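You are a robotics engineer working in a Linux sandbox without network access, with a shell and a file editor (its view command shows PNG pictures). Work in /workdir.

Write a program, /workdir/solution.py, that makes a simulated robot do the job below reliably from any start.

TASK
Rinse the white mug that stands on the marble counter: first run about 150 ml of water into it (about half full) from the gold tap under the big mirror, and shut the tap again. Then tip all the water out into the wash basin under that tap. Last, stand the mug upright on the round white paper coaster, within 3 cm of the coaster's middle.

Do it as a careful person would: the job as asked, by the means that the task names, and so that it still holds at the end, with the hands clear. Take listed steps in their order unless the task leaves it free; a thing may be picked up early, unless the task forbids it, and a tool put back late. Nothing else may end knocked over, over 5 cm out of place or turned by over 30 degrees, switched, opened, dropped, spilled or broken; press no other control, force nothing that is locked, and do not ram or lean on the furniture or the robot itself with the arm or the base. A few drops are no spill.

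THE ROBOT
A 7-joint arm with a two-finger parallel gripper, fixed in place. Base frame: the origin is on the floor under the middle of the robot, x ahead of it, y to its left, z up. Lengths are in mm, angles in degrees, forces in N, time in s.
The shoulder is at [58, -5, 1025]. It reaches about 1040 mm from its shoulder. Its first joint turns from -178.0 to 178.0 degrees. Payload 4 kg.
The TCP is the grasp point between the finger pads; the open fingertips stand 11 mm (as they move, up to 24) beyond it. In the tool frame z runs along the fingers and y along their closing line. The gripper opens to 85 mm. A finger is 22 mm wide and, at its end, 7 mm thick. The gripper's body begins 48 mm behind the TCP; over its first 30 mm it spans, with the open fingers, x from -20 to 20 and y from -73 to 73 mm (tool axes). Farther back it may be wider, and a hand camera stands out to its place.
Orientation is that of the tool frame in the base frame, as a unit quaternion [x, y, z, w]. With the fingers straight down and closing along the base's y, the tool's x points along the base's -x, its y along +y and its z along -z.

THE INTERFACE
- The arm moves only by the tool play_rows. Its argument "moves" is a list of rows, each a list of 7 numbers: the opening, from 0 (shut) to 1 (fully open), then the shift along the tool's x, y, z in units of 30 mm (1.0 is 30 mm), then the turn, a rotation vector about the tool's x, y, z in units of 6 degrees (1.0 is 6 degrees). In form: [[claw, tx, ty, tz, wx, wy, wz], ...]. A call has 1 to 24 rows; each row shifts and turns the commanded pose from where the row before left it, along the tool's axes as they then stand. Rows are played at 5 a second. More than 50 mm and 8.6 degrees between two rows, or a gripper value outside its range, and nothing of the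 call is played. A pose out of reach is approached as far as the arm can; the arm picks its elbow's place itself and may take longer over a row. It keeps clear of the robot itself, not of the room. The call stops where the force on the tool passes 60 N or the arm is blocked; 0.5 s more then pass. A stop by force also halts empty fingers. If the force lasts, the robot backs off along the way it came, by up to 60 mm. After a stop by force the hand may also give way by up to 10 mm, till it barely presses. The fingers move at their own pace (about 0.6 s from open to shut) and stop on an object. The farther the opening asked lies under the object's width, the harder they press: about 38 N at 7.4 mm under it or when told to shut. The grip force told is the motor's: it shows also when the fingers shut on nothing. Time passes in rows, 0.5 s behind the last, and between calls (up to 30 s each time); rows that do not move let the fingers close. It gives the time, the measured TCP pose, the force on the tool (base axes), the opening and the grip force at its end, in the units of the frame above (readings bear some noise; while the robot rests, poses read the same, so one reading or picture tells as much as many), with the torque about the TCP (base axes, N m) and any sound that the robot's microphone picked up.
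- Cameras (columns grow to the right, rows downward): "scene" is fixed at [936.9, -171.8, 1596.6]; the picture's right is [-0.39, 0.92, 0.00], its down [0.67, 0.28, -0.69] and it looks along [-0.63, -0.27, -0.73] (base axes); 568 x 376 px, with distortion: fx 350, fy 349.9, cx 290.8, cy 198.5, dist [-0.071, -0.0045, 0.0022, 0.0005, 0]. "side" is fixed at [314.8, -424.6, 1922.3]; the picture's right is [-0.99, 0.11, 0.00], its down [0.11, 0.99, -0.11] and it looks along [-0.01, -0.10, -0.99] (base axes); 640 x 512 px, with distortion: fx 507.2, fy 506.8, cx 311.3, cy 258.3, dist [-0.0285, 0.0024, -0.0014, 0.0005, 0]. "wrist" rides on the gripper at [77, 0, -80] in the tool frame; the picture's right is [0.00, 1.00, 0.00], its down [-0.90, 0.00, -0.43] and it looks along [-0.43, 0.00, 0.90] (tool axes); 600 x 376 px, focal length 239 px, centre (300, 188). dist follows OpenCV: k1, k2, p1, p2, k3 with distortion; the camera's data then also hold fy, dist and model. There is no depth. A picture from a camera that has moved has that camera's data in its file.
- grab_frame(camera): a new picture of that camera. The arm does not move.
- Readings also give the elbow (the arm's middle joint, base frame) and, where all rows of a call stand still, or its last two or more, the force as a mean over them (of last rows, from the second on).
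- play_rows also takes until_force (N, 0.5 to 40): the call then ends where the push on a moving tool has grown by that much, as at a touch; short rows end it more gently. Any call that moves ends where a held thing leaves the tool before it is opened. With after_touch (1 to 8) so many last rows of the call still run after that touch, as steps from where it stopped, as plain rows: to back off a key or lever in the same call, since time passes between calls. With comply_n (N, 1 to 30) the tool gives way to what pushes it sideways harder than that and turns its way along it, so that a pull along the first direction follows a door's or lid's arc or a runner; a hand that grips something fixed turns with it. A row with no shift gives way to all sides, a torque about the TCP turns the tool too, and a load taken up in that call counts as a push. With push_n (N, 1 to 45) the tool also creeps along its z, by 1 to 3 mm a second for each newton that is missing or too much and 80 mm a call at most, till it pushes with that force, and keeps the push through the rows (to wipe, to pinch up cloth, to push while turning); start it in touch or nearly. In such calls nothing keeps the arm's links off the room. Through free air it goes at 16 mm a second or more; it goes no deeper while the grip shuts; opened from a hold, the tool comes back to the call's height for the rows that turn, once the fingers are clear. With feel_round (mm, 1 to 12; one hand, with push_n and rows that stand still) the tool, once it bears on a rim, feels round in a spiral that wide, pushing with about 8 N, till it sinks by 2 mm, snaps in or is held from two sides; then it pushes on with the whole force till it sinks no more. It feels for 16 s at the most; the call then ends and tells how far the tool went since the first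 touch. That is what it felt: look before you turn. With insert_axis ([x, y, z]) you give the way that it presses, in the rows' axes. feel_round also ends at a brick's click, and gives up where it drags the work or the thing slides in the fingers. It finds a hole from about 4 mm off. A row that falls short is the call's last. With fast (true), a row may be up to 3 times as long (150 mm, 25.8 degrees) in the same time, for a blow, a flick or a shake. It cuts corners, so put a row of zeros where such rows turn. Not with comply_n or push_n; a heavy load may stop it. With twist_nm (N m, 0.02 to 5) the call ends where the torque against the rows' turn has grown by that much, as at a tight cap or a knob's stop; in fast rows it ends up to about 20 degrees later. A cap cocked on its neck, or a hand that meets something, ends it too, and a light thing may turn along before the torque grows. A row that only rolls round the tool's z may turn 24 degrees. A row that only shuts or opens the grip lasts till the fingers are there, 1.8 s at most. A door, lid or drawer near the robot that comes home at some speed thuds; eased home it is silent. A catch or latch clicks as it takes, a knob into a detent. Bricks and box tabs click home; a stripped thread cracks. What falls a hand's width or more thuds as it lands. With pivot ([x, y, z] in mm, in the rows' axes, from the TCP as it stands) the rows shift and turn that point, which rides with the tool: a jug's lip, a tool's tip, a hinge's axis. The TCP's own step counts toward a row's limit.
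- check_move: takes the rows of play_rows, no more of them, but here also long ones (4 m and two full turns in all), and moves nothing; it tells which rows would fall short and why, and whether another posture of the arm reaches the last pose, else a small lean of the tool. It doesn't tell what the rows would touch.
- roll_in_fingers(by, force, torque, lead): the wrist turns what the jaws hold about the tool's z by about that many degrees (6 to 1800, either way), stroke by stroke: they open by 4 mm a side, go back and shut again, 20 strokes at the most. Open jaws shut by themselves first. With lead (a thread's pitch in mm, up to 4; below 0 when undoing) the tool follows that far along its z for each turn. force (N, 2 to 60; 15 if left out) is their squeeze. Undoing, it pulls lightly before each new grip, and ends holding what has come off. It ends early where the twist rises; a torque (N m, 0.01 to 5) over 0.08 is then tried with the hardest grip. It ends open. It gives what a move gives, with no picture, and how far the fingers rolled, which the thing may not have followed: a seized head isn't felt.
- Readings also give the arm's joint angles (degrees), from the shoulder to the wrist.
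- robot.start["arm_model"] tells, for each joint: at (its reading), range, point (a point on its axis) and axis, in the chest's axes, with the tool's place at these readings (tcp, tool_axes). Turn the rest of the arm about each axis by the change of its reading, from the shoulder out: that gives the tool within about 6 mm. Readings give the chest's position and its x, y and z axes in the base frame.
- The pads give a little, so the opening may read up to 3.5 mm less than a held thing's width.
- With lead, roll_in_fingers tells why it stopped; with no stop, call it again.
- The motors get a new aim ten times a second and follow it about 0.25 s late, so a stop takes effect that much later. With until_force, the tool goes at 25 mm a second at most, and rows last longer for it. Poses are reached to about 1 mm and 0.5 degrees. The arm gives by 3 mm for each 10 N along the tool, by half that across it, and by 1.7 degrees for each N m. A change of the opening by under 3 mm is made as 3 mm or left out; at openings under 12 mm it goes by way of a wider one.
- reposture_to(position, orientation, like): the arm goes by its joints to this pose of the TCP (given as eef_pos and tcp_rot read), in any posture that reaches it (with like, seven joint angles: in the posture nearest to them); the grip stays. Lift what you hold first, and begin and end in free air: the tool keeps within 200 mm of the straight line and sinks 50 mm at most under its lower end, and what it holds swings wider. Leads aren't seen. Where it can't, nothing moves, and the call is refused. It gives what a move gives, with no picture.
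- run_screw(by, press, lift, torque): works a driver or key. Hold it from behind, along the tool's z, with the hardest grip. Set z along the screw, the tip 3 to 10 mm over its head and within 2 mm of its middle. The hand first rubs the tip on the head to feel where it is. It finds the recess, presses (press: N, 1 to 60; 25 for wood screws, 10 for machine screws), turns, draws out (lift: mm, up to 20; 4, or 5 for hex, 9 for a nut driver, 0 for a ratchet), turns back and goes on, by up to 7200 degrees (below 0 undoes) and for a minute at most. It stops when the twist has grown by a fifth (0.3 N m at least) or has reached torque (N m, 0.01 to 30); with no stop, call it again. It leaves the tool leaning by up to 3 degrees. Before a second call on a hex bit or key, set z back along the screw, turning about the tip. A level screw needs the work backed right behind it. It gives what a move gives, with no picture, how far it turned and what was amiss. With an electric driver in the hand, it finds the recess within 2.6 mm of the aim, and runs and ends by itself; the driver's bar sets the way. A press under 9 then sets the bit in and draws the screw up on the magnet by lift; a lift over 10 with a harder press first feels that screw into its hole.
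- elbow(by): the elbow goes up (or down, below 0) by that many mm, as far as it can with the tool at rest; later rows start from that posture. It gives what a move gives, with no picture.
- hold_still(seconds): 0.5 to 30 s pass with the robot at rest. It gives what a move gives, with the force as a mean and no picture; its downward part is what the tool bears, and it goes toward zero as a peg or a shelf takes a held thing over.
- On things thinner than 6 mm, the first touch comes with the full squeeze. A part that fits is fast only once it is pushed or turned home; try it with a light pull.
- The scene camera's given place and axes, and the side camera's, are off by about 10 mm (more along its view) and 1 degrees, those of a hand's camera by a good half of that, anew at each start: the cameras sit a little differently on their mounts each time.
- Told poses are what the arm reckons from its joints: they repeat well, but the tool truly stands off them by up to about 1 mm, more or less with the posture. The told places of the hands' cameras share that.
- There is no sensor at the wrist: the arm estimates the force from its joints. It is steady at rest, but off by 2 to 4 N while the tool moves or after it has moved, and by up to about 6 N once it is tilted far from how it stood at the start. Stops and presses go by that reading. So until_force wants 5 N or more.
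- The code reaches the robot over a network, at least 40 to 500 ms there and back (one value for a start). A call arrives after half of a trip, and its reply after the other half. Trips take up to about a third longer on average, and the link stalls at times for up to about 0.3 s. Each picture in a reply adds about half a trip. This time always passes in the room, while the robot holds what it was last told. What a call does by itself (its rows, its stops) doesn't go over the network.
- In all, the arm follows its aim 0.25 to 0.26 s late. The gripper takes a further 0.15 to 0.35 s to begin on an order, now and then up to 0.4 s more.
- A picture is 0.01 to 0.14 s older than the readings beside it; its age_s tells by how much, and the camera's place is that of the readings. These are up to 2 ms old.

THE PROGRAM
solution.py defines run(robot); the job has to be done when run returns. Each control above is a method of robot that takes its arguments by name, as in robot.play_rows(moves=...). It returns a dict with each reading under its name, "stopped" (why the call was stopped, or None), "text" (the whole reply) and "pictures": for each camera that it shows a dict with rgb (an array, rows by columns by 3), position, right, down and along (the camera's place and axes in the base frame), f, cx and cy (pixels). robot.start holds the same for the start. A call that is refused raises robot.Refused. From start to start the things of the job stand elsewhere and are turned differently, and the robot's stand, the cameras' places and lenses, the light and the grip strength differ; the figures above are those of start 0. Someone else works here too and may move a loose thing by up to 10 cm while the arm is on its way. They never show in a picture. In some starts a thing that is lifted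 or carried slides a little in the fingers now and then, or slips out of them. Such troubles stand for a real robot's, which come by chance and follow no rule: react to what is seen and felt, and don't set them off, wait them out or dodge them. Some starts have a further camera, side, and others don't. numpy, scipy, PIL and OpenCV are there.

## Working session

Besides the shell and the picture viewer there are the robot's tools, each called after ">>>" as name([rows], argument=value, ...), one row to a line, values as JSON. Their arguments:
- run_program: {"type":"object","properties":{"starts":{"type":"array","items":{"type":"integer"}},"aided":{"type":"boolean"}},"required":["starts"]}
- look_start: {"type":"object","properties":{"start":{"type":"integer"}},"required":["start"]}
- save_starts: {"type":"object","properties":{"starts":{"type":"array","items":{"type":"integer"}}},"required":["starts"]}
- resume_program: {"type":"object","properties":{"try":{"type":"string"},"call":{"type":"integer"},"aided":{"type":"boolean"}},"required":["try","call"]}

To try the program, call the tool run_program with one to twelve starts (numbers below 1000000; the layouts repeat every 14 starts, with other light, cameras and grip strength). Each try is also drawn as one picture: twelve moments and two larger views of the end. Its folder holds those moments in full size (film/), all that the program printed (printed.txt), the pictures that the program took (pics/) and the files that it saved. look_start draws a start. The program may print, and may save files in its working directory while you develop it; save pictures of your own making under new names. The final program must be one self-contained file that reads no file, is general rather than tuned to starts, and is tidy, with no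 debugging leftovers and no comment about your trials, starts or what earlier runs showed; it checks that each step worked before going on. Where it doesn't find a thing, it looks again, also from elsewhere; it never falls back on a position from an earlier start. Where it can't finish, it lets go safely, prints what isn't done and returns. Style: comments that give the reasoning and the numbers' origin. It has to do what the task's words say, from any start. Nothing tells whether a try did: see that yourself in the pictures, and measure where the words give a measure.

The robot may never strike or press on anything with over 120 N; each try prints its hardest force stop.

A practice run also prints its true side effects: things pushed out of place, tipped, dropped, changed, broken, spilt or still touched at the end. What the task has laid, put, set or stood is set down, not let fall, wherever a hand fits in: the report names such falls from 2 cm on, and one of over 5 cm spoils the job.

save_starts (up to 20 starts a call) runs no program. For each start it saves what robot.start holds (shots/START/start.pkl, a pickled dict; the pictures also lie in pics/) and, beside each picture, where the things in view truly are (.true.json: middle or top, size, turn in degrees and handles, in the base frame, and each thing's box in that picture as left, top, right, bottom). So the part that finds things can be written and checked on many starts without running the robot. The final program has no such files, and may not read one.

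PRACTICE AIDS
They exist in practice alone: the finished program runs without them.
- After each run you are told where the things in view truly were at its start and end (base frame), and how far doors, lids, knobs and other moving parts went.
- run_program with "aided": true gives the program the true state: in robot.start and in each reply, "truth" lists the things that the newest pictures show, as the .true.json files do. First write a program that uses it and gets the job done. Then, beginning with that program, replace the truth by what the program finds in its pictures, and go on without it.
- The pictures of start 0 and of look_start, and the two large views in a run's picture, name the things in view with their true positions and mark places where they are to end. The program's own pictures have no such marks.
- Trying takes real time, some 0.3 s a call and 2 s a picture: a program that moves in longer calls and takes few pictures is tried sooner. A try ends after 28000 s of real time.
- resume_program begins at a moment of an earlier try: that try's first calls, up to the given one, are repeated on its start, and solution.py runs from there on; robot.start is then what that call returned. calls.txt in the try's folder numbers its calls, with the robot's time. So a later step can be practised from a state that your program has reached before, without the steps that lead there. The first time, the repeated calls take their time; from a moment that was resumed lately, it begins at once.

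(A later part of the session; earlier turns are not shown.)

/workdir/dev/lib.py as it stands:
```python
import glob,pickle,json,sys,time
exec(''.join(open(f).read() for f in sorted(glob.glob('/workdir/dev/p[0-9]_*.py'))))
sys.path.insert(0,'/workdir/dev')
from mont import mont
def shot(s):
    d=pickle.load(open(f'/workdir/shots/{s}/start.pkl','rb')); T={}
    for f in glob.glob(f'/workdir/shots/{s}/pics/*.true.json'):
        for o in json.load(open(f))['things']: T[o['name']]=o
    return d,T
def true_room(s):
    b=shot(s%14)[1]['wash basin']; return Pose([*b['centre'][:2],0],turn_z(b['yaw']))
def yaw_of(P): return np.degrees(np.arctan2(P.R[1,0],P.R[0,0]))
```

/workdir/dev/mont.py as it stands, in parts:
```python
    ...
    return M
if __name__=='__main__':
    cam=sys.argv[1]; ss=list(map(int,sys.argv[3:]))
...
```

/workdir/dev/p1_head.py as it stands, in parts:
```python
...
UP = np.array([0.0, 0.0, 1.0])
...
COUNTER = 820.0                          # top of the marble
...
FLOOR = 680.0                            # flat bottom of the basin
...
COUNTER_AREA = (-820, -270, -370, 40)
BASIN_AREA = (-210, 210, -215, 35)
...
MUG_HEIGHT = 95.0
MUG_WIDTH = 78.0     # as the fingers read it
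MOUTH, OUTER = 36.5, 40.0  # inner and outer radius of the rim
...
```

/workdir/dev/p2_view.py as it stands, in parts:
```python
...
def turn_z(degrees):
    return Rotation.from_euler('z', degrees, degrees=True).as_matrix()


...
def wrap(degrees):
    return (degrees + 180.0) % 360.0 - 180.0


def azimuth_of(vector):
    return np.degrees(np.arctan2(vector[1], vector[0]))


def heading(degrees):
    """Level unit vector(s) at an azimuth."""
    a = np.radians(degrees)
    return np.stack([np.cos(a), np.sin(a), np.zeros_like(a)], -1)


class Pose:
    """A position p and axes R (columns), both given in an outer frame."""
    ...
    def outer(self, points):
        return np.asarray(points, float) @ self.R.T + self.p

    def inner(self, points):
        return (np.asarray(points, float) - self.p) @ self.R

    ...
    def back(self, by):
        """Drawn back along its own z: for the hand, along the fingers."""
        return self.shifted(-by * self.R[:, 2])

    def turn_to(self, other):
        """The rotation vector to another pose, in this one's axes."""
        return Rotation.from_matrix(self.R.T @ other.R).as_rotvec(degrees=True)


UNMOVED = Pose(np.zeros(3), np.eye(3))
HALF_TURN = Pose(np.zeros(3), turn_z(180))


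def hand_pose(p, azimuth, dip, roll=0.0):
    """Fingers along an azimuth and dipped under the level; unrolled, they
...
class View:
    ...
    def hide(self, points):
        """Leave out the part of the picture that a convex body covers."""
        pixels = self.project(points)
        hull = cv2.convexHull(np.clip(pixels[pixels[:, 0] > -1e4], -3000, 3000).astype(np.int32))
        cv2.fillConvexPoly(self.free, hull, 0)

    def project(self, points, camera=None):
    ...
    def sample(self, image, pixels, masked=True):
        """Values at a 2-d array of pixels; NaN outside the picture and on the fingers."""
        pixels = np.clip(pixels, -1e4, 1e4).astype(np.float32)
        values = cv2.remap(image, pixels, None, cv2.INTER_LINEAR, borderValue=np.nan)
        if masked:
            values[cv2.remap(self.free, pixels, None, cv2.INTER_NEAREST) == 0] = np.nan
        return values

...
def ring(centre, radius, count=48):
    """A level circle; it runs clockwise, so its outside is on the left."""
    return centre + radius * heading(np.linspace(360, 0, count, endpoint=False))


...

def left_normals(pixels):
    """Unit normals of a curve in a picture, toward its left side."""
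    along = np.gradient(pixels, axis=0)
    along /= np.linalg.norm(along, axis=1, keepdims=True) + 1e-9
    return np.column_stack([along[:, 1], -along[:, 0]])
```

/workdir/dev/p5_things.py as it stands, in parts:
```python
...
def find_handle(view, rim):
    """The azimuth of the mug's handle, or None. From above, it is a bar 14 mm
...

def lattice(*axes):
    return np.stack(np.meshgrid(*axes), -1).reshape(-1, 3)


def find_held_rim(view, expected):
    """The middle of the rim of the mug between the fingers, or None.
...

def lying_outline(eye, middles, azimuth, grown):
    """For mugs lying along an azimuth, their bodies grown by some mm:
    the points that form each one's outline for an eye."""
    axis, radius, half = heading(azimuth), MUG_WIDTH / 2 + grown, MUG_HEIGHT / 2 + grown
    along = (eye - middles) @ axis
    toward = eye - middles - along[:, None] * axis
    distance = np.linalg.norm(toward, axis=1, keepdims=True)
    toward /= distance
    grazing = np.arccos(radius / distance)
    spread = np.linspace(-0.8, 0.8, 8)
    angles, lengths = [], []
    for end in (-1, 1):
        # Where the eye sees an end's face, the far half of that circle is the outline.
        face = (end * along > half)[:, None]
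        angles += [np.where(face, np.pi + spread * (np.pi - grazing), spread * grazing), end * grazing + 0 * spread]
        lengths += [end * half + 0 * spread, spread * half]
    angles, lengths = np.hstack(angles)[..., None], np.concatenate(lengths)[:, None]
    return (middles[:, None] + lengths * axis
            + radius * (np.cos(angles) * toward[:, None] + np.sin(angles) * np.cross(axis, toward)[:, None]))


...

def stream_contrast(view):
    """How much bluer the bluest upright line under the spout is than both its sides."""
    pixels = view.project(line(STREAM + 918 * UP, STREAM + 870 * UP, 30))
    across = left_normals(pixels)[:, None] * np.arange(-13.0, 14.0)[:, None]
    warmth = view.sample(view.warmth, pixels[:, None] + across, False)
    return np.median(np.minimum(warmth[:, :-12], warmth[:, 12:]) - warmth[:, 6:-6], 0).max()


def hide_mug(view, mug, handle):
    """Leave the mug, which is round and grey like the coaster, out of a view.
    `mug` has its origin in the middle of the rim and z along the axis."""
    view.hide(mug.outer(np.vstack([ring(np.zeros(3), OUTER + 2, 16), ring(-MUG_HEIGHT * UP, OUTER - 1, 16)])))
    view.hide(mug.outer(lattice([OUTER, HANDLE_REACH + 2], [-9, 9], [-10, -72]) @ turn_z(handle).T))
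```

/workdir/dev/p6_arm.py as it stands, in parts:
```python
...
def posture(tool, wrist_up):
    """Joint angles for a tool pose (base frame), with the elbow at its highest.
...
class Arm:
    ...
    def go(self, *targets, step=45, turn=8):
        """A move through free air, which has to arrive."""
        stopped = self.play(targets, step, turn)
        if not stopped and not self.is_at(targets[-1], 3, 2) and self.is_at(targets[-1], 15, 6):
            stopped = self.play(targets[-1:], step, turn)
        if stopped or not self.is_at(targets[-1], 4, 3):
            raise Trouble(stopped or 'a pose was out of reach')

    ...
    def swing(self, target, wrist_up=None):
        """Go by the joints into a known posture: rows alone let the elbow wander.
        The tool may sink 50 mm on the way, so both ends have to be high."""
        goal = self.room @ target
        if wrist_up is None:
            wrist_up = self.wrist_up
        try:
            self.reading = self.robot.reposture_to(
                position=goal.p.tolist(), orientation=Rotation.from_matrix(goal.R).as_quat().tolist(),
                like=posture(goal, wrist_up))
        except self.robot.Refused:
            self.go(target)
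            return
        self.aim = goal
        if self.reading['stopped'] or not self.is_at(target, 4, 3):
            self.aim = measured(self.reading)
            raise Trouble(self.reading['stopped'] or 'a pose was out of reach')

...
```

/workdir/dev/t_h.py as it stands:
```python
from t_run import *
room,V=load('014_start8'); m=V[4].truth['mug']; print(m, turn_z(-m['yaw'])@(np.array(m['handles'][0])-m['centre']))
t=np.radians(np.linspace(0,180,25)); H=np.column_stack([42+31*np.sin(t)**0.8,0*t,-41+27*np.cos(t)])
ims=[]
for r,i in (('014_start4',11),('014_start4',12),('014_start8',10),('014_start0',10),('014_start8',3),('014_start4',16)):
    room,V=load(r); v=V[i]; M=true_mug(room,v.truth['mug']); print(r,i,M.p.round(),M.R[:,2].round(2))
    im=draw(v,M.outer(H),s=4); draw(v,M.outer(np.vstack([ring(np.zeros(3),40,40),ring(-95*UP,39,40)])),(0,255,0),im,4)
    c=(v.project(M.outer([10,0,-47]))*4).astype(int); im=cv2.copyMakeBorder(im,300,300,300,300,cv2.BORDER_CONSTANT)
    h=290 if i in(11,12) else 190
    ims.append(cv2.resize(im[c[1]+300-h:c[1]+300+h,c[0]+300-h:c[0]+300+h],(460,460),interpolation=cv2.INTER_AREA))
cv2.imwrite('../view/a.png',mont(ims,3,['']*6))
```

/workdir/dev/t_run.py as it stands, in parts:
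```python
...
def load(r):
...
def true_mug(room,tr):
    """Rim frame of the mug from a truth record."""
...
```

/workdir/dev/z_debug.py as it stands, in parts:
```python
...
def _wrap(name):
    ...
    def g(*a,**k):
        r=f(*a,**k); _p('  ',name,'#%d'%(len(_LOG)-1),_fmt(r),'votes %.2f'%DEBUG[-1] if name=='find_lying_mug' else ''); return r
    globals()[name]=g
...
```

View /workdir/view/a.png

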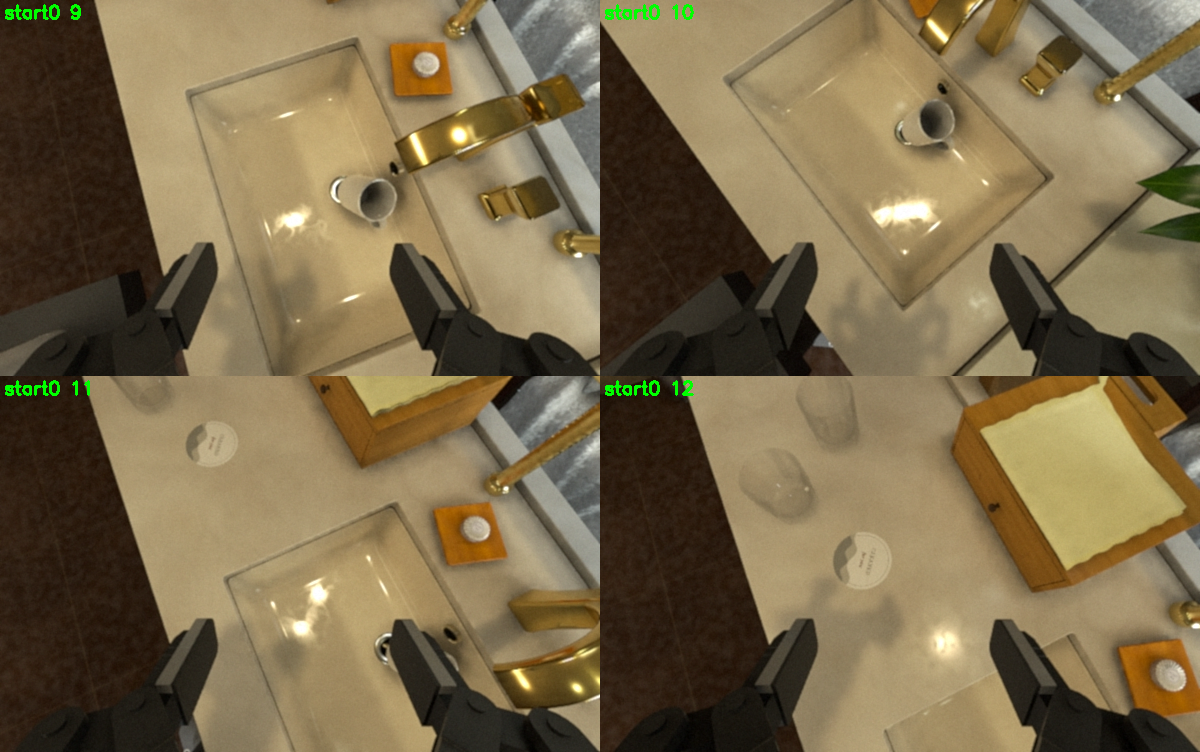

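```bash
cd /workdir/dev && sed -i "s/('014_start8',3)/('014_start8',1)/" t_h.py && python3 t_h.py
```

```text
{'name': 'mug', 'centre': [531.0, 231.0, 867.0], 'size': [116.0, 78.0, 95.0], 'yaw': -90.0, 'tilt': 0, 'foot_top_z': [820.0, 915.0], 'handles': [[531.0, 177.0, 875.0]]} [ 5.40000000e+01 -1.19904087e-14  8.00000000e+00]
014_start4 11 [-211. -170.  720.] [-0.96 -0.28  0.02]
014_start4 12 [  70. -116.  720.] [0.96 0.26 0.02]
014_start8 10 [ -99. -153.  774.] [-0.  0.  1.]
014_start0 10 [ 41.   9. 780.] [0.37 0.16 0.91]
014_start8 1 [-330.  -44.  914.] [-0. -0.  1.]
014_start4 16 [ -51. -120.  681.] [ 0. -0. -1.]
```

View /workdir/view/a.png

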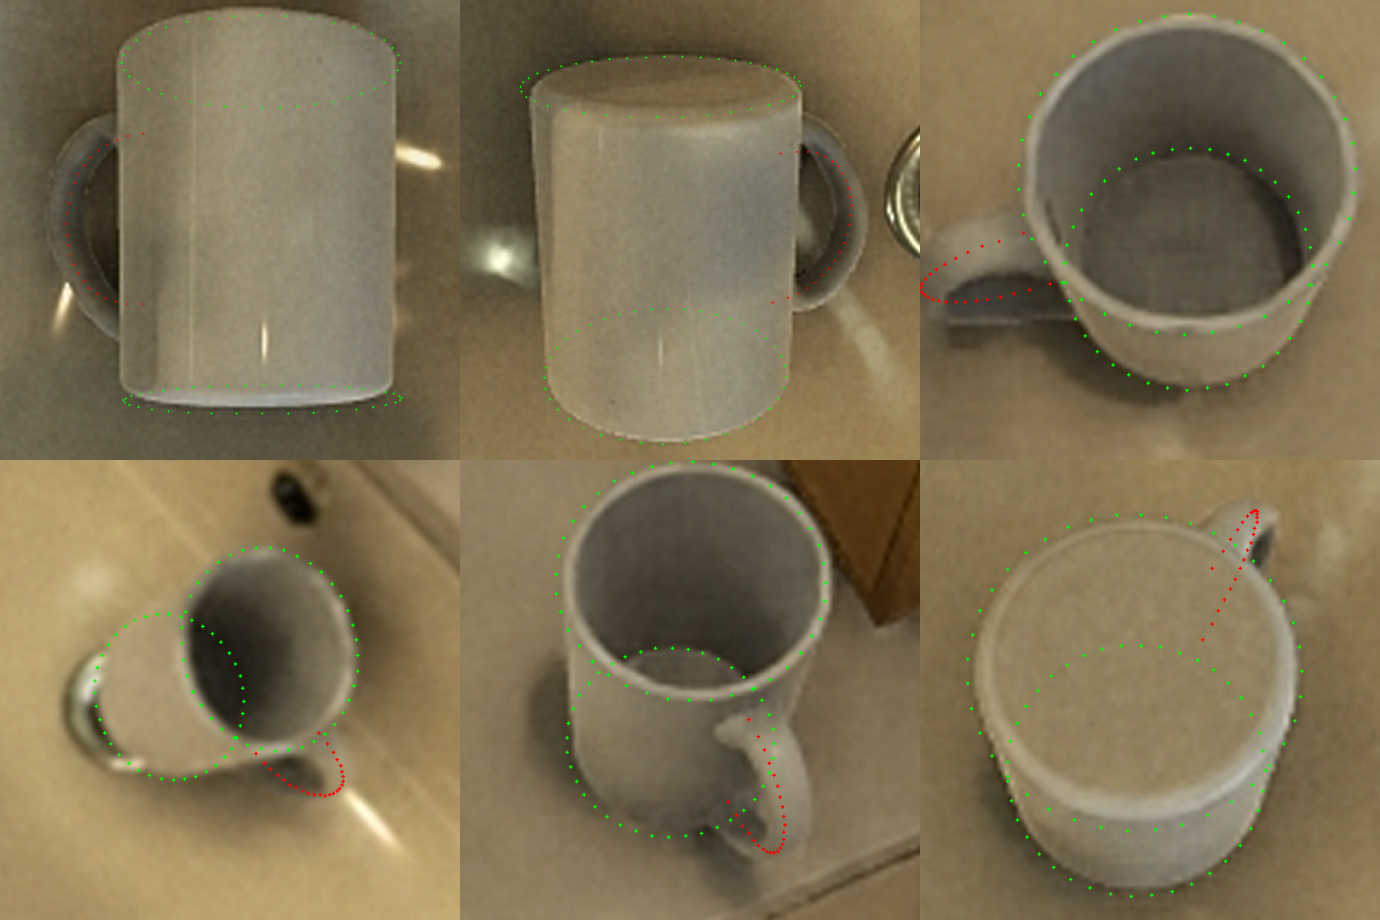

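```bash
cd /workdir/dev && cat > t_h.py <<'E'
from t_run import *
import os
runs=sorted(os.path.basename(r) for r in glob.glob('../runs/0*') if os.path.exists(r+'/fit.pkl'))
D=[]
for r in runs:
    try: room,V=load(r)
    except Exception as e: print(r,e); continue
    for i,v in enumerate(V):
        if v.cam=='wrist' and 'mug' in v.truth:
            M=true_mug(room,v.truth['mug']); px=v.project(M.outer([0,0,-47])); d=np.linalg.norm(v.tool.p-M.p)
            if 100<d<520 and 130<px[0]<470 and 50<px[1]<230:
                v.rgb=None; D.append((r,i,v,M,d))
print(len(D))
def body_points(): return np.vstack([ring(np.zeros(3), OUTER + 1, 16), ring(-MUG_HEIGHT * UP, OUTER, 16)])
def handle_votes(view,mug,hz=31,side=12,mode=0,full=0.06):
    t=np.radians(np.linspace(20,160,21)); H=np.column_stack([40+33*np.sin(t)**0.8,0*t,-46+hz*np.cos(t)])
    az=np.arange(0,360,3.); pts=mug.outer(H[:,:1]*heading(az)[:,None]+H[:,2:]*UP)
    px=view.project(pts); al=np.gradient(px,axis=1); al/=np.linalg.norm(al,axis=2,keepdims=True)+1e-9
    across=al[...,::-1]*[1,-1]*side*view.focal/view.camera.inner(pts)[...,2:]
    g=view.sample(view.warmth,px); a,b=(view.sample(view.warmth,px+s*across) for s in (1,-1))
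    l=view.sample(view.light,px); la,lb=(view.sample(view.light,px+s*across) for s in (1,-1))
    ref=np.nanmedian(g,0)
    if mode==0: v=np.clip((np.fmin(a,b)-g)/full,-1,1)
    if mode==1: v=np.clip((ref-g)/0.12,-1,1)
    if mode==2: v=(np.clip((a-g)/full,-1,1)+np.clip((b-g)/full,-1,1))/2
    if mode==3: v=(np.clip((np.fmin(a,b)-g)/full,-1,1)+np.clip((ref-g)/0.12,-1,1))/2
    if mode==4: # grey, and not merely darker
        v=(np.clip((np.fmin(a-0.15*np.maximum(la-l,0),b-0.15*np.maximum(lb-l,0))-g)/full,-1,1)+np.clip((ref-g-0.15*np.maximum(np.nanmedian(l,0)-l,0))/0.12,-1,1))/2
    if mode==5: 
        v=np.clip((ref-g-0.2*np.maximum(np.nanmedian(l,0)-l,0))/0.12,-1,1)*0.5+0.25*(np.clip((a-g)/full,-1,1)+np.clip(np.nan_to_num(b-g,nan=0)/full,-1,1))
    s=np.nansum(v,1)/np.maximum(np.isfinite(v).sum(1),12)
    return az,sum(np.roll(s,k) for k in (-2,-1,0,1,2))/5
import warnings; warnings.simplefilter('ignore')
old=[]
for r,i,v,M,d in D:
    if M.R[2,2]>.99:
        h=find_handle(v,M.p); old.append(999 if h is None else abs(wrap(h-azimuth_of(M.R[:,0]))))
    v.hide(M.outer(body_points()))
old=np.array(old); print('old none',(old==999).sum(),'bad',((old>10)&(old<999)).sum(),len(old))
for kw in [dict(mode=m) for m in range(6)]+[dict(mode=4,side=14),dict(mode=4,side=10),dict(mode=4,hz=28)]:
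    E=[]
    for r,i,v,M,d in D:
        az,s=handle_votes(v,M,**kw); k=np.argmax(s); near=np.abs(wrap(az))<=25
        E.append((abs(wrap(az[k])),s[near].max(),s[~near].max()))
    E=np.array(E); print(kw,'bad',(E[:,0]>10).sum(),'p90 err',np.percentile(E[:,0],90),'true p1,5,50',np.percentile(E[:,1],[1,5,50]).round(2),'false 50,95,100',np.percentile(E[:,2],[50,95,100]).round(2))
    if kw==dict(mode=4): print([(D[j][0],D[j][1],int(D[j][4]),E[j].round(2).tolist()) for j in np.nonzero((E[:,0]>10)|(E[:,1]<.35))[0]])
E
python3 t_h.py
```

```text
228
old none 49 bad 6 196
{'mode': 0} bad 124 p90 err 147.0 true p1,5,50 [-0.21 -0.14  0.26] false 50,95,100 [0.2  0.68 0.78]
{'mode': 1} bad 48 p90 err 33.900000000000034 true p1,5,50 [0.   0.13 0.83] false 50,95,100 [0.48 0.89 1.  ]
{'mode': 2} bad 75 p90 err 135.90000000000003 true p1,5,50 [0.   0.   0.51] false 50,95,100 [0.2  0.48 0.63]
{'mode': 3} bad 46 p90 err 42.0 true p1,5,50 [0.   0.1  0.53] false 50,95,100 [0.25 0.53 0.67]
{'mode': 4} bad 63 p90 err 135.0 true p1,5,50 [0.   0.06 0.38] false 50,95,100 [0.21 0.5  0.61]
[('012_start12', 1, 315, [0.0, 0.33, 0.16]), ('012_start12', 11, 444, [3.0, 0.33, 0.1]), ('012_start12', 21, 444, [3.0, 0.28, 0.07]), ('012_start12', 33, 445, [3.0, 0.33, 0.1]), ('013_start1', 2, 341, [0.0, 0.3, 0.22]), ('013_start1', 15, 276, [168.0, 0.0, 0.2]), ('013_start1', 28, 227, [39.0, 0.06, 0.38]), ('013_start1', 29, 342, [42.0, 0.17, 0.26]), ('013_start1', 31, 351, [30.0, 0.42, 0.44]), ('013_start1', 32, 228, [39.0, 0.04, 0.38]), ('013_start1', 33, 343, [39.0, 0.13, 0.31]), ('013_start1', 36, 228, [39.0, 0.06, 0.37]), ('013_start1', 37, 343, [42.0, 0.19, 0.25]), ('013_start10', 1, 329, [117.0, 0.23, 0.26]), ('013_start10', 12, 275, [177.0, 0.0, 0.14]), ('013_start10', 23, 179, [108.0, 0.36, 0.38]),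 ('013_start10', 36, 181, [108.0, 0.22, 0.34]), ('013_start11', 23, 182, [3.0, 0.25, 0.13]), ('013_start11', 25, 242, [6.0, 0.32, 0.08]), ('013_start11', 26, 320, [6.0, 0.34, 0.28]), ('013_start11', 30, 320, [6.0, 0.3, 0.23]), ('013_start11', 34, 320, [6.0, 0.32, 0.28]), ('013_start13', 1, 362, [150.0, 0.15, 0.25]), ('013_start13', 23, 180, [9.0, 0.22, 0.19]), ('013_start13', 24, 356, [6.0, 0.21, 0.17]), ('013_start13', 25, 221, [33.0, 0.12, 0.24]), ('013_start13', 26, 329, [3.0, 0.31, 0.1]), ('013_start13', 28, 356, [123.0, 0.19, 0.2]), ('013_start13', 29, 222, [30.0, 0.12, 0.22]), ('013_start13', 30, 330, [6.0, 0.18, 0.14]), ('013_start13', 31, 344, [6.0, 0.34, 0.18]), ('013_start13', 32, 356, [123.0, 0.17, 0.22]), ('013_start13', 33, 221, [33.0, 0.15, 0.24]), ('013_start13', 34, 329, [6.0, 0.26, 0.1]), ('013_start2', 23, 182, [114.0, 0.24, 0.25]), ('013_start2', 25, 227, [6.0, 0.3, 0.05]), ('013_start2', 26, 292, [9.0, 0.35, 0.24]), ('013_start2', 29, 225, [3.0, 0.3, 0.07]), ('013_start2', 30, 291, [6.0, 0.33, 0.23]), ('013_start2', 33, 226, [3.0, 0.33, 0.03]), ('013_start2', 34, 290, [6.0, 0.32, 0.15]), ('013_start3', 1, 329, [0.0, 0.25, 0.16]), ('013_start3', 26, 181, [126.0, 0.22, 0.22]), ('013_start3', 29, 289, [9.0, 0.28, 0.03]), ('013_start4', 1, 391, [66.0, -0.09, 0.26]), ('013_start4', 7, 359, [3.0, 0.34, 0.29]), ('013_start4', 26, 181, [3.0, 0.33, 0.22]), ('013_start4', 27, 314, [39.0, 0.31, 0.33]), ('013_start4', 30, 353, [12.0, 0.5, 0.29]), ('013_start4', 31, 314, [42.0, 0.33, 0.34]), ('013_start4', 32, 234, [81.0, 0.0, 0.41]), ('013_start4', 34, 352, [12.0, 0.58, 0.4]), ('013_start4', 35, 313, [42.0, 0.24, 0.3]), ('013_start4', 46, 183, [6.0, 0.34, 0.31]), ('013_start5', 1, 345, [0.0, 0.15, 0.09]), ('013_start5', 6, 132, [3.0, 0.24, 0.02]), ('013_start5',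 26, 363, [21.0, 0.69, 0.56]), ('013_start5', 27, 211, [0.0, 0.35, 0.21]), ('013_start5', 30, 363, [21.0, 0.6, 0.5]), ('013_start5', 31, 210, [0.0, 0.26, 0.22]), ('013_start5', 32, 301, [6.0, 0.33, 0.21]), ('013_start5', 34, 364, [21.0, 0.68, 0.52]), ('013_start5', 35, 211, [0.0, 0.32, 0.24]), ('013_start5', 36, 301, [6.0, 0.33, 0.23]), ('013_start6', 1, 398, [0.0, 0.13, 0.07]), ('013_start6', 23, 181, [6.0, 0.22, 0.03]), ('013_start6', 24, 328, [3.0, 0.31, 0.06]), ('013_start6', 25, 236, [78.0, 0.0, 0.51]), ('013_start6', 36, 181, [6.0, 0.31, 0.02]), ('013_start6', 37, 327, [6.0, 0.26, 0.02]), ('013_start6', 38, 236, [78.0, 0.0, 0.47]), ('013_start7', 2, 297, [147.0, 0.08, 0.16]), ('013_start7', 12, 275, [165.0, 0.0, 0.1]), ('013_start7', 23, 183, [6.0, 0.31, 0.17]), ('013_start8', 1, 299, [3.0, 0.22, 0.12]), ('013_start8', 4, 454, [132.0, 0.04, 0.19]), ('013_start8', 23, 180, [117.0, 0.07, 0.32]), ('013_start8', 27, 346, [105.0, 0.17, 0.21]), ('013_start8', 31, 346, [105.0, 0.13, 0.22]), ('013_start8', 35, 346, [3.0, 0.23, 0.17]), ('013_start9', 2, 216, [30.0, 0.46, 0.54]), ('013_start9', 25, 181, [108.0, 0.16, 0.29]), ('014_start0', 9, 357, [135.0, 0.08, 0.6]), ('014_start0', 10, 398, [159.0, 0.15, 0.34]), ('014_start0', 19, 358, [135.0, 0.22, 0.61]), ('014_start0', 20, 398, [162.0, 0.12, 0.41]), ('014_start0', 21, 358, [135.0, 0.16, 0.58]), ('014_start0', 22, 398, [162.0, 0.12, 0.32]), ('014_start0', 31, 357, [135.0, 0.16, 0.59]), ('014_start0', 32, 399, [162.0, 0.13, 0.39]), ('014_start4', 1, 391, [66.0, -0.09, 0.24]), ('014_start4', 9, 467, [3.0, 0.23, 0.03]), ('014_start4', 12, 144, [9.0, 0.18, 0.13]), ('014_start4', 19, 158, [132.0, 0.44, 0.51]), ('014_start4', 22, 158, [132.0, 0.41, 0.5]), ('014_start8', 1, 299, [3.0, 0.22, 0.12]), ('014_start8', 9, 361, [6.0, 0.07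, 0.02]), ('014_start8', 10, 166, [168.0, 0.17, 0.29]), ('014_start8', 11, 166, [168.0, 0.14, 0.29]), ('014_start8', 12, 166, [159.0, 0.12, 0.28]), ('014_start8', 13, 166, [3.0, 0.2, 0.08]), ('014_start8', 14, 166, [168.0, 0.15, 0.29]), ('014_start8', 15, 166, [168.0, 0.13, 0.28]), ('014_start8', 16, 166, [159.0, 0.12, 0.29]), ('014_start8', 17, 166, [3.0, 0.18, 0.08]), ('014_start8', 18, 167, [168.0, 0.14, 0.26]), ('014_start8', 19, 167, [168.0, 0.14, 0.3]), ('014_start8', 20, 167, [159.0, 0.13, 0.26]), ('014_start8', 21, 167, [3.0, 0.15, 0.05]), ('014_start8', 22, 166, [168.0, 0.2, 0.29]), ('014_start8', 23, 166, [168.0, 0.19, 0.31]), ('014_start8', 24, 167, [159.0, 0.12, 0.31]), ('014_start8', 25, 166, [3.0, 0.18, 0.1])]
{'mode': 5} bad 51 p90 err 135.0 true p1,5,50 [0.   0.06 0.57] false 50,95,100 [0.23 0.58 0.81]
{'mode': 4, 'side': 14} bad 56 p90 err 135.0 true p1,5,50 [0.   0.07 0.42] false 50,95,100 [0.22 0.55 0.69]
{'mode': 4, 'side': 10} bad 73 p90 err 147.90000000000003 true p1,5,50 [0.   0.05 0.33] false 50,95,100 [0.19 0.42 0.53]
{'mode': 4, 'hz': 28} bad 76 p90 err 135.90000000000003 true p1,5,50 [0.   0.06 0.38] false 50,95,100 [0.21 0.51 0.58]
```

```bash
cd /workdir/dev && cat > t_pose.py <<'E'
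from t_run import *
import warnings; warnings.simplefilter('ignore')
def unit(v): return v/(np.linalg.norm(v,axis=-1,keepdims=True)+1e-9)
P=dict(edge=0.3,ring=0.6,off=0.3,rfull=0.25)
def body_votes(view, middles, axes, slack):
    eye=view.camera.p-middles
    along=(eye*axes).sum(1,keepdims=True); toward=eye-along*axes
    grazing=np.arccos(np.minimum(MUG_WIDTH/2/np.linalg.norm(toward,axis=1,keepdims=True),1))
    toward=unit(toward); aside=np.cross(axes,toward); half=MUG_HEIGHT/2
    def pixels(angles,radius,lengths):
        return view.project(middles[:,None]+lengths[...,None]*axes[:,None]+radius*(np.cos(angles)[...,None]*toward[:,None]+np.sin(angles)[...,None]*aside[:,None]))
    spread=np.linspace(-0.85,0.85,8)
    angles,lengths,weights=[],[],[]
    for end in (-1,1):
        face=end*along>half; span=np.where(face,np.pi-grazing,grazing)
        angles+=[np.pi*face+spread*span,end*grazing+0*spread]; lengths+=[end+0*spread,spread]; weights+=[span+0*spread,grazing**2/1.3+0*spread]
    angles,lengths,weights=np.hstack(angles),np.concatenate(lengths),np.hstack(weights); weights/=weights.sum(1,keepdims=True)
    pi,po=(pixels(angles,MUG_WIDTH/2+by,lengths*(half+by)) for by in (-slack,slack))
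    grey=(view.sample(view.warmth,po)-view.sample(view.warmth,pi))/(0.08+slack/100)
    edge=np.abs(view.sample(view.light,po)-view.sample(view.light,pi))/0.15
    v=(1-P['edge'])*np.clip(grey,-0.5,1)+P['edge']*np.minimum(edge,1)
    out=np.nansum(v*weights,1); seen=(np.isfinite(v)*weights).sum(1)
    # near end's face
    end=np.sign(along); facing=np.clip((np.abs(along)-half)/np.linalg.norm(eye,axis=1,keepdims=True)*2.5-0.25,0,1)[:,0]
    a=np.radians(np.arange(0,360,22.5))
    rim,inside=(view.sample(view.light,pixels(a,r,end*half+0*a)) for r in (37.8,35-slack))
    ring_=np.nan_to_num(np.clip((rim-inside)/P['rfull'],-0.3,1)-P['off']).mean(1)
    mouth=facing*np.where(end[:,0]>0,ring_,-np.maximum(ring_,-0.1))
    return out+P['ring']*mouth,seen
def height(axes): return np.abs(axes[:,2])*MUG_HEIGHT/2+np.hypot(axes[:,0],axes[:,1])*MUG_WIDTH/2
def votes_of(views,m,a,slack):
    v,s=np.sum([body_votes(view,m,a,slack) for view in views],0); return v/np.maximum(s,0.6*len(views))
def find_body(views,area,ground):
    rng=np.random.default_rng(0)
    spots=lattice(np.arange(area[0],area[1],9.0),np.arange(area[2],area[3],9.0),[ground])
    ways=[heading(a)*np.sin(t)+UP*np.cos(t) for t,n in zip(np.radians([0,25,60,90]),(1,7,12,20)) for a in np.arange(0,360 if t<1.5 else 180,360/n)]
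    found=[]
    for way in ways:
        axes=np.tile(way,(len(spots),1)); middles=spots+height(axes)[:,None]*UP
        k=np.argsort(-votes_of(views,middles,axes,8))[:2]; found+=[np.hstack([middles[k],s*axes[k]]) for s in (1,-1)]
    x=np.vstack(found)
    for slack,keep,n in ((6,120,40),(5,120,40),(4,60,40),(3,30,60),(2.5,15,100),(2,8,150),(2,4,200),(2,2,300),(2,1,300)):
        x=x[:,None]+rng.normal(size=(len(x),n,6))*np.repeat([slack*0.8,slack/40],3)*np.linspace(0,1,n)[:,None]
        x=x.reshape(-1,6); x[:,3:]=unit(x[:,3:]); lowest=x[:,2]-height(x[:,3:])-ground
        votes=(votes_of(views,x[:,:3],x[:,3:],slack)-0.01*np.maximum(np.abs(lowest-2)-3,0)).reshape(-1,n)
        x=x.reshape(-1,n,6)[np.arange(len(votes)),votes.argmax(1)]; votes=votes.max(1)
        k=np.argsort(-votes)[:keep]; x=x[k]
    return x[0,:3],x[0,3:],votes[k[0]]
def report(room,V,ids,area,ground=FLOOR,ims=None):
    t=time.time(); m,a,s=find_body([V[i] for i in ids],area,ground); tr=V[ids[0]].truth.get('mug')
    txt=''
    if tr:
        M=true_mug(room,tr); txt='true tilt %d err %s ang %.0f true votes %.2f'%(tr['tilt'],(m-M.outer([0,0,-47.5])).round(1),np.degrees(np.arccos(a@M.R[:,2])),votes_of([V[i] for i in ids],M.outer([[0,0,-47.5]]),M.R[:,2][None],2)[0])
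    print(ids,'tilt %.0f'%(np.degrees(np.arccos(a[2]))),'votes %.2f'%s,txt,'%.1fs'%(time.time()-t))
    return m,a,s
if __name__=='__main__':
    room,V=load('014_start4')
    for ids in ([9,10],[9],[10],[11],[12],[16],[17,18],[19,20]): report(room,V,ids,BASIN_AREA)
    room,V=load('014_start0')
    for ids in ([9,10],[9],[10],[1]): report(room,V,ids,BASIN_AREA)
    report(room,V,[11,12],COUNTER_AREA,COUNTER)
    report(room,V,[1,2],COUNTER_AREA,COUNTER)
    report(room,V,[0,3],BASIN_AREA)
    room,V=load('014_start8')
    for ids in ([9],[10,13]): report(room,V,ids,BASIN_AREA)
E
python3 t_pose.py
```

```text
[9, 10] tilt 94 votes 0.93 true tilt 89 err [-2.  -0.9  2.6] ang 5 true votes 0.82 2.4s
[9] tilt 95 votes 0.94 true tilt 89 err [-2.2 -1.   2.2] ang 6 true votes 0.84 1.2s
[10] tilt 94 votes 0.93 true tilt 89 err [-1.4 -0.7  3.6] ang 5 true votes 0.81 1.2s
[11] tilt 88 votes 0.95 true tilt 89 err [ 1.8 -1.6  2.4] ang 177 true votes 0.85 1.2s
[12] tilt 156 votes 1.04 true tilt 89 err [ 2.6 -2.7 17.7] ang 67 true votes 0.64 1.2s
[16] tilt 178 votes 0.98 true tilt 180 err [-0.8  0.7  0.2] ang 2 true votes 0.85 1.3s
[17, 18] tilt 177 votes 0.92 true tilt 180 err [-1.5  1.1  0.8] ang 3 true votes 0.84 2.4s
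[19, 20] tilt 179 votes 0.94 true tilt 180 err [-1.2  1.7  0.3] ang 1 true votes 0.70 1.9s
[9, 10] tilt 27 votes 0.93 true tilt 24 err [-0.6 -6.3  5.8] ang 5 true votes 0.74 1.3s
[9] tilt 50 votes 1.00 true tilt 24 err [33.2 34.8  9.5] ang 70 true votes 0.74 1.1s
[10] tilt 25 votes 0.92 true tilt 24 err [ 0.2 -5.6  5.3] ang 2 true votes 0.74 1.2s
[1] tilt 158 votes 0.49 true tilt 0 err [ 243.8  177.3 -128.8] ang 158 true votes 1.00 1.1s
[11, 12] tilt 120 votes 0.56 true tilt 24 err [-792.5 -373.6  145.1] ang 143 true votes 0.00 3.5s
[1, 2] tilt 3 votes 1.17 true tilt 0 err [ 1.6 -2.1  3.1] ang 3 true votes 0.98 3.8s
[0, 3] tilt 158 votes 0.53 true tilt 0 err [ 345.2  175.7 -125.3] ang 158 true votes 0.88 2.1s
[9] tilt 2 votes 1.28 true tilt 0 err [0.6 0.1 1.2] ang 2 true votes 1.22 0.8s
[10, 13] tilt 1 votes 1.31 true tilt 0 err [0.4 0.9 5.8] ang 1 true votes 1.25 2.1s
```

```bash
cd /workdir && cp dev/p7_job.py dev/old_p7_v2.txt && cp dev/p5_things.py dev/old_p5_v2.txt && python3 - <<'E'
import re
# ---------- p2
s=open('dev/p2_view.py').read()
s=s.replace('''def azimuth_of(vector):''','''def unit(vectors):
    return vectors / (np.linalg.norm(vectors, axis=-1, keepdims=True) + 1e-9)


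def azimuth_of(vector):''')
s=s.replace('''    along = np.gradient(pixels, axis=0)
    along /= np.linalg.norm(along, axis=1, keepdims=True) + 1e-9
    return np.column_stack([along[:, 1], -along[:, 0]])''','''    return unit(np.gradient(pixels, axis=-2))[..., ::-1] * [1, -1]''')
s=s.replace('''UNMOVED = Pose(np.zeros(3), np.eye(3))
HALF_TURN = Pose(np.zeros(3), turn_z(180))
''','''    def turned(self, by):
        """Turned about its own z."""
        return Pose(self.p, self.R @ turn_z(by))


UNMOVED = Pose(np.zeros(3), np.eye(3))
''').replace('''as_rotvec(degrees=True)


    def turned''','''as_rotvec(degrees=True)

    def turned''')
s=s.replace('''def left_normals(pixels):''','''def lattice(*axes):
    return np.stack(np.meshgrid(*axes), -1).reshape(-1, 3)


def left_normals(pixels):''')
open('dev/p2_view.py','w').write(s)

# ---------- p5
s=open('dev/p5_things.py').read()
s=s.replace('''def lattice(*axes):
    return np.stack(np.meshgrid(*axes), -1).reshape(-1, 3)


''','')
a=s.index('def lying_outline'); b=s.index('def stream_contrast')
s=s[:a]+s[b:]
a=s.index('def hide_mug')
s=s[:a]+'''def hide_mug(view, mug):
    """Leave the mug, which is round and grey like the coaster, out of a view."""
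    view.hide(mug.outer(BODY))
    view.hide(mug.outer(HANDLE))


# ---------------------------------------------------------------- a mug that has fallen

def body_votes(view, middles, axes, slack):
    """For bodies with these middles and axes: how well each matches the picture,
    give or take `slack` mm, and the share of its outline that is in sight."""
    radius, half, eye = MUG_WIDTH / 2, MUG_HEIGHT / 2, view.camera.p - middles
    along = (eye * axes).sum(1, keepdims=True)
    toward = eye - along * axes
    grazing = np.arccos(np.minimum(radius / np.linalg.norm(toward, axis=1, keepdims=True), 1))
    frames = np.stack([unit(toward), np.cross(axes, unit(toward)), axes], 1)

    def pixels(angles, r, z):
        local = np.stack(np.broadcast_arrays(r * np.cos(angles), r * np.sin(angles), z), -1)
        return view.project(middles[:, None] + local @ frames)

    # The outline has two straight sides and two arcs. Where the eye sees an
    # end's face, the arc is the far part of that circle.
    spread, parts = np.linspace(-0.85, 0.85, 8), []
    for end in (-1, 1):
        face = end * along > half
        span = np.where(face, np.pi - grazing, grazing)
        parts += [np.broadcast_arrays(np.pi * face + spread * span, end, span),
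                  np.broadcast_arrays(end * grazing, spread, grazing ** 2 / 1.3)]
    angles, heights, weights = (np.hstack(part) for part in zip(*parts))
    weights = weights / weights.sum(1, keepdims=True)
    inside, outside = (pixels(angles, radius + by, heights * (half + by)) for by in (-slack, slack))
    greyer = (view.sample(view.warmth, outside) - view.sample(view.warmth, inside)) / (0.08 + slack / 100)
    edge = np.abs(view.sample(view.light, outside) - view.sample(view.light, inside)) / 0.15
    outline = (0.7 * np.clip(greyer, -0.5, 1) + 0.3 * np.minimum(edge, 1)) * weights

    # A light ring round a darker inside tells the mouth from the foot.
    angles, near = np.radians(np.arange(0, 360, 22.5)), np.sign(along)
    rim, inside = (view.sample(view.light, pixels(angles, r, near * half)) for r in (MOUTH + 1.3, MOUTH - 1.5 - slack))
    mouth = np.nan_to_num(np.clip((rim - inside) / 0.25, -0.3, 1) - 0.3).mean(1, keepdims=True)
    facing = np.clip(2.5 * (np.abs(along) - half) / np.linalg.norm(eye, axis=1, keepdims=True) - 0.25, 0, 1)
    mouth = facing * np.where(near > 0, mouth, -np.maximum(mouth, -0.1))
    return np.nansum(outline, 1) + 0.6 * mouth[:, 0], (np.isfinite(outline) * weights).sum(1)


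def find_body(views, area, ground):
    """The frame of the mug, however it stands, leans or lies, or None; its x
    is arbitrary. One view leaves the tilt in doubt, so there have to be several."""
    def depth(axes):  # from the middle down to the lowest point
        return np.abs(axes[:, 2]) * MUG_HEIGHT / 2 + np.hypot(axes[:, 0], axes[:, 1]) * MUG_WIDTH / 2

    def votes_for(middles, axes, slack):
        votes, seen = np.sum([body_votes(view, middles, axes, slack) for view in views], 0)
        afloat = np.maximum(np.abs(middles[:, 2] - depth(axes) - ground - 2) - 3, 0)
        return votes / np.maximum(seen, 0.6 * len(views)) - 0.01 * afloat

    # The best places for each of 31 directions, with the mouth at either end...
    spots, guesses = lattice(np.arange(*area[:2], 9.0), np.arange(*area[2:], 9.0), [ground]), []
    for tilt, azimuths in ((0, [0]), (25, range(0, 360, 45)), (60, range(0, 360, 30)), (90, range(0, 180, 18))):
        for azimuth in azimuths:
            axes = np.tile(hand_pose(np.zeros(3), azimuth, tilt - 90).R[:, 2], (len(spots), 1))
            middles = spots + depth(axes)[:, None] * UP
            best = np.argsort(-votes_for(middles, axes, 8))[:2]
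            guesses += [np.hstack([middles[best], end * axes[best]]) for end in (-1, 1)]
    # ...are shaken less and less, and fewer and fewer of them are kept.
    guesses, random = np.vstack(guesses), np.random.default_rng(0)
    for slack, keep in ((6, 120), (5, 120), (4, 60), (3, 30), (2.5, 15), (2, 8), (2, 4), (2, 2), (2, 1)):
        count = max(40, 1200 // len(guesses))
        shake = np.outer(np.linspace(0, slack, count), np.repeat([0.8, 0.025], 3))
        tries = (guesses[:, None] + shake * random.normal(size=(len(guesses), count, 6))).reshape(-1, 6)
        tries[:, 3:] = unit(tries[:, 3:])
        votes = votes_for(tries[:, :3], tries[:, 3:], slack).reshape(-1, count)
        best = np.argsort(-votes.max(1))[:keep]
        guesses = tries[best * count + votes[best].argmax(1)]
    middle, axis = guesses[0, :3], guesses[0, 3:]
    mug = hand_pose(middle, azimuth_of(axis), -np.degrees(np.arcsin(axis[2]))).back(-MUG_HEIGHT / 2)
    DEBUG.append(votes.max())
    return mug if votes.max() > 0.7 else None  # the mug gets 0.9 or more, a glass 0.55


DEBUG = []
'''
open('dev/p5_things.py','w').write(s)

# ---------- p6
s=open('dev/p6_arm.py').read()
s=s.replace('''        """A move through free air, which has to arrive."""
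''','''        """A move through free air, which has to arrive."""
        # Rows let the elbow drift sideways and down, toward the counter.
        if abs(self.reading['joint angles'][2]) > 20:
            self.reading = self.robot.elbow(by=300)
''')
s=s.replace('''"""Go by the joints into a known posture: rows alone let the elbow wander.
        The tool may sink 50 mm on the way, so both ends have to be high."""''','''"""Go by the joints into a known posture. The tool may sink 50 mm
        on the way, so both ends have to be high."""''')
open('dev/p6_arm.py','w').write(s)
E
grep -n "STEP = " -B2 -A3 dev/p5_things.py
```

```text
3-# ---------------------------------------------------------------- mug, coaster and water
4-
5:STEP = 2.0  # mm per cell of the plans in which circles are sought
6-
7-
8-def cells(area, margin):
```

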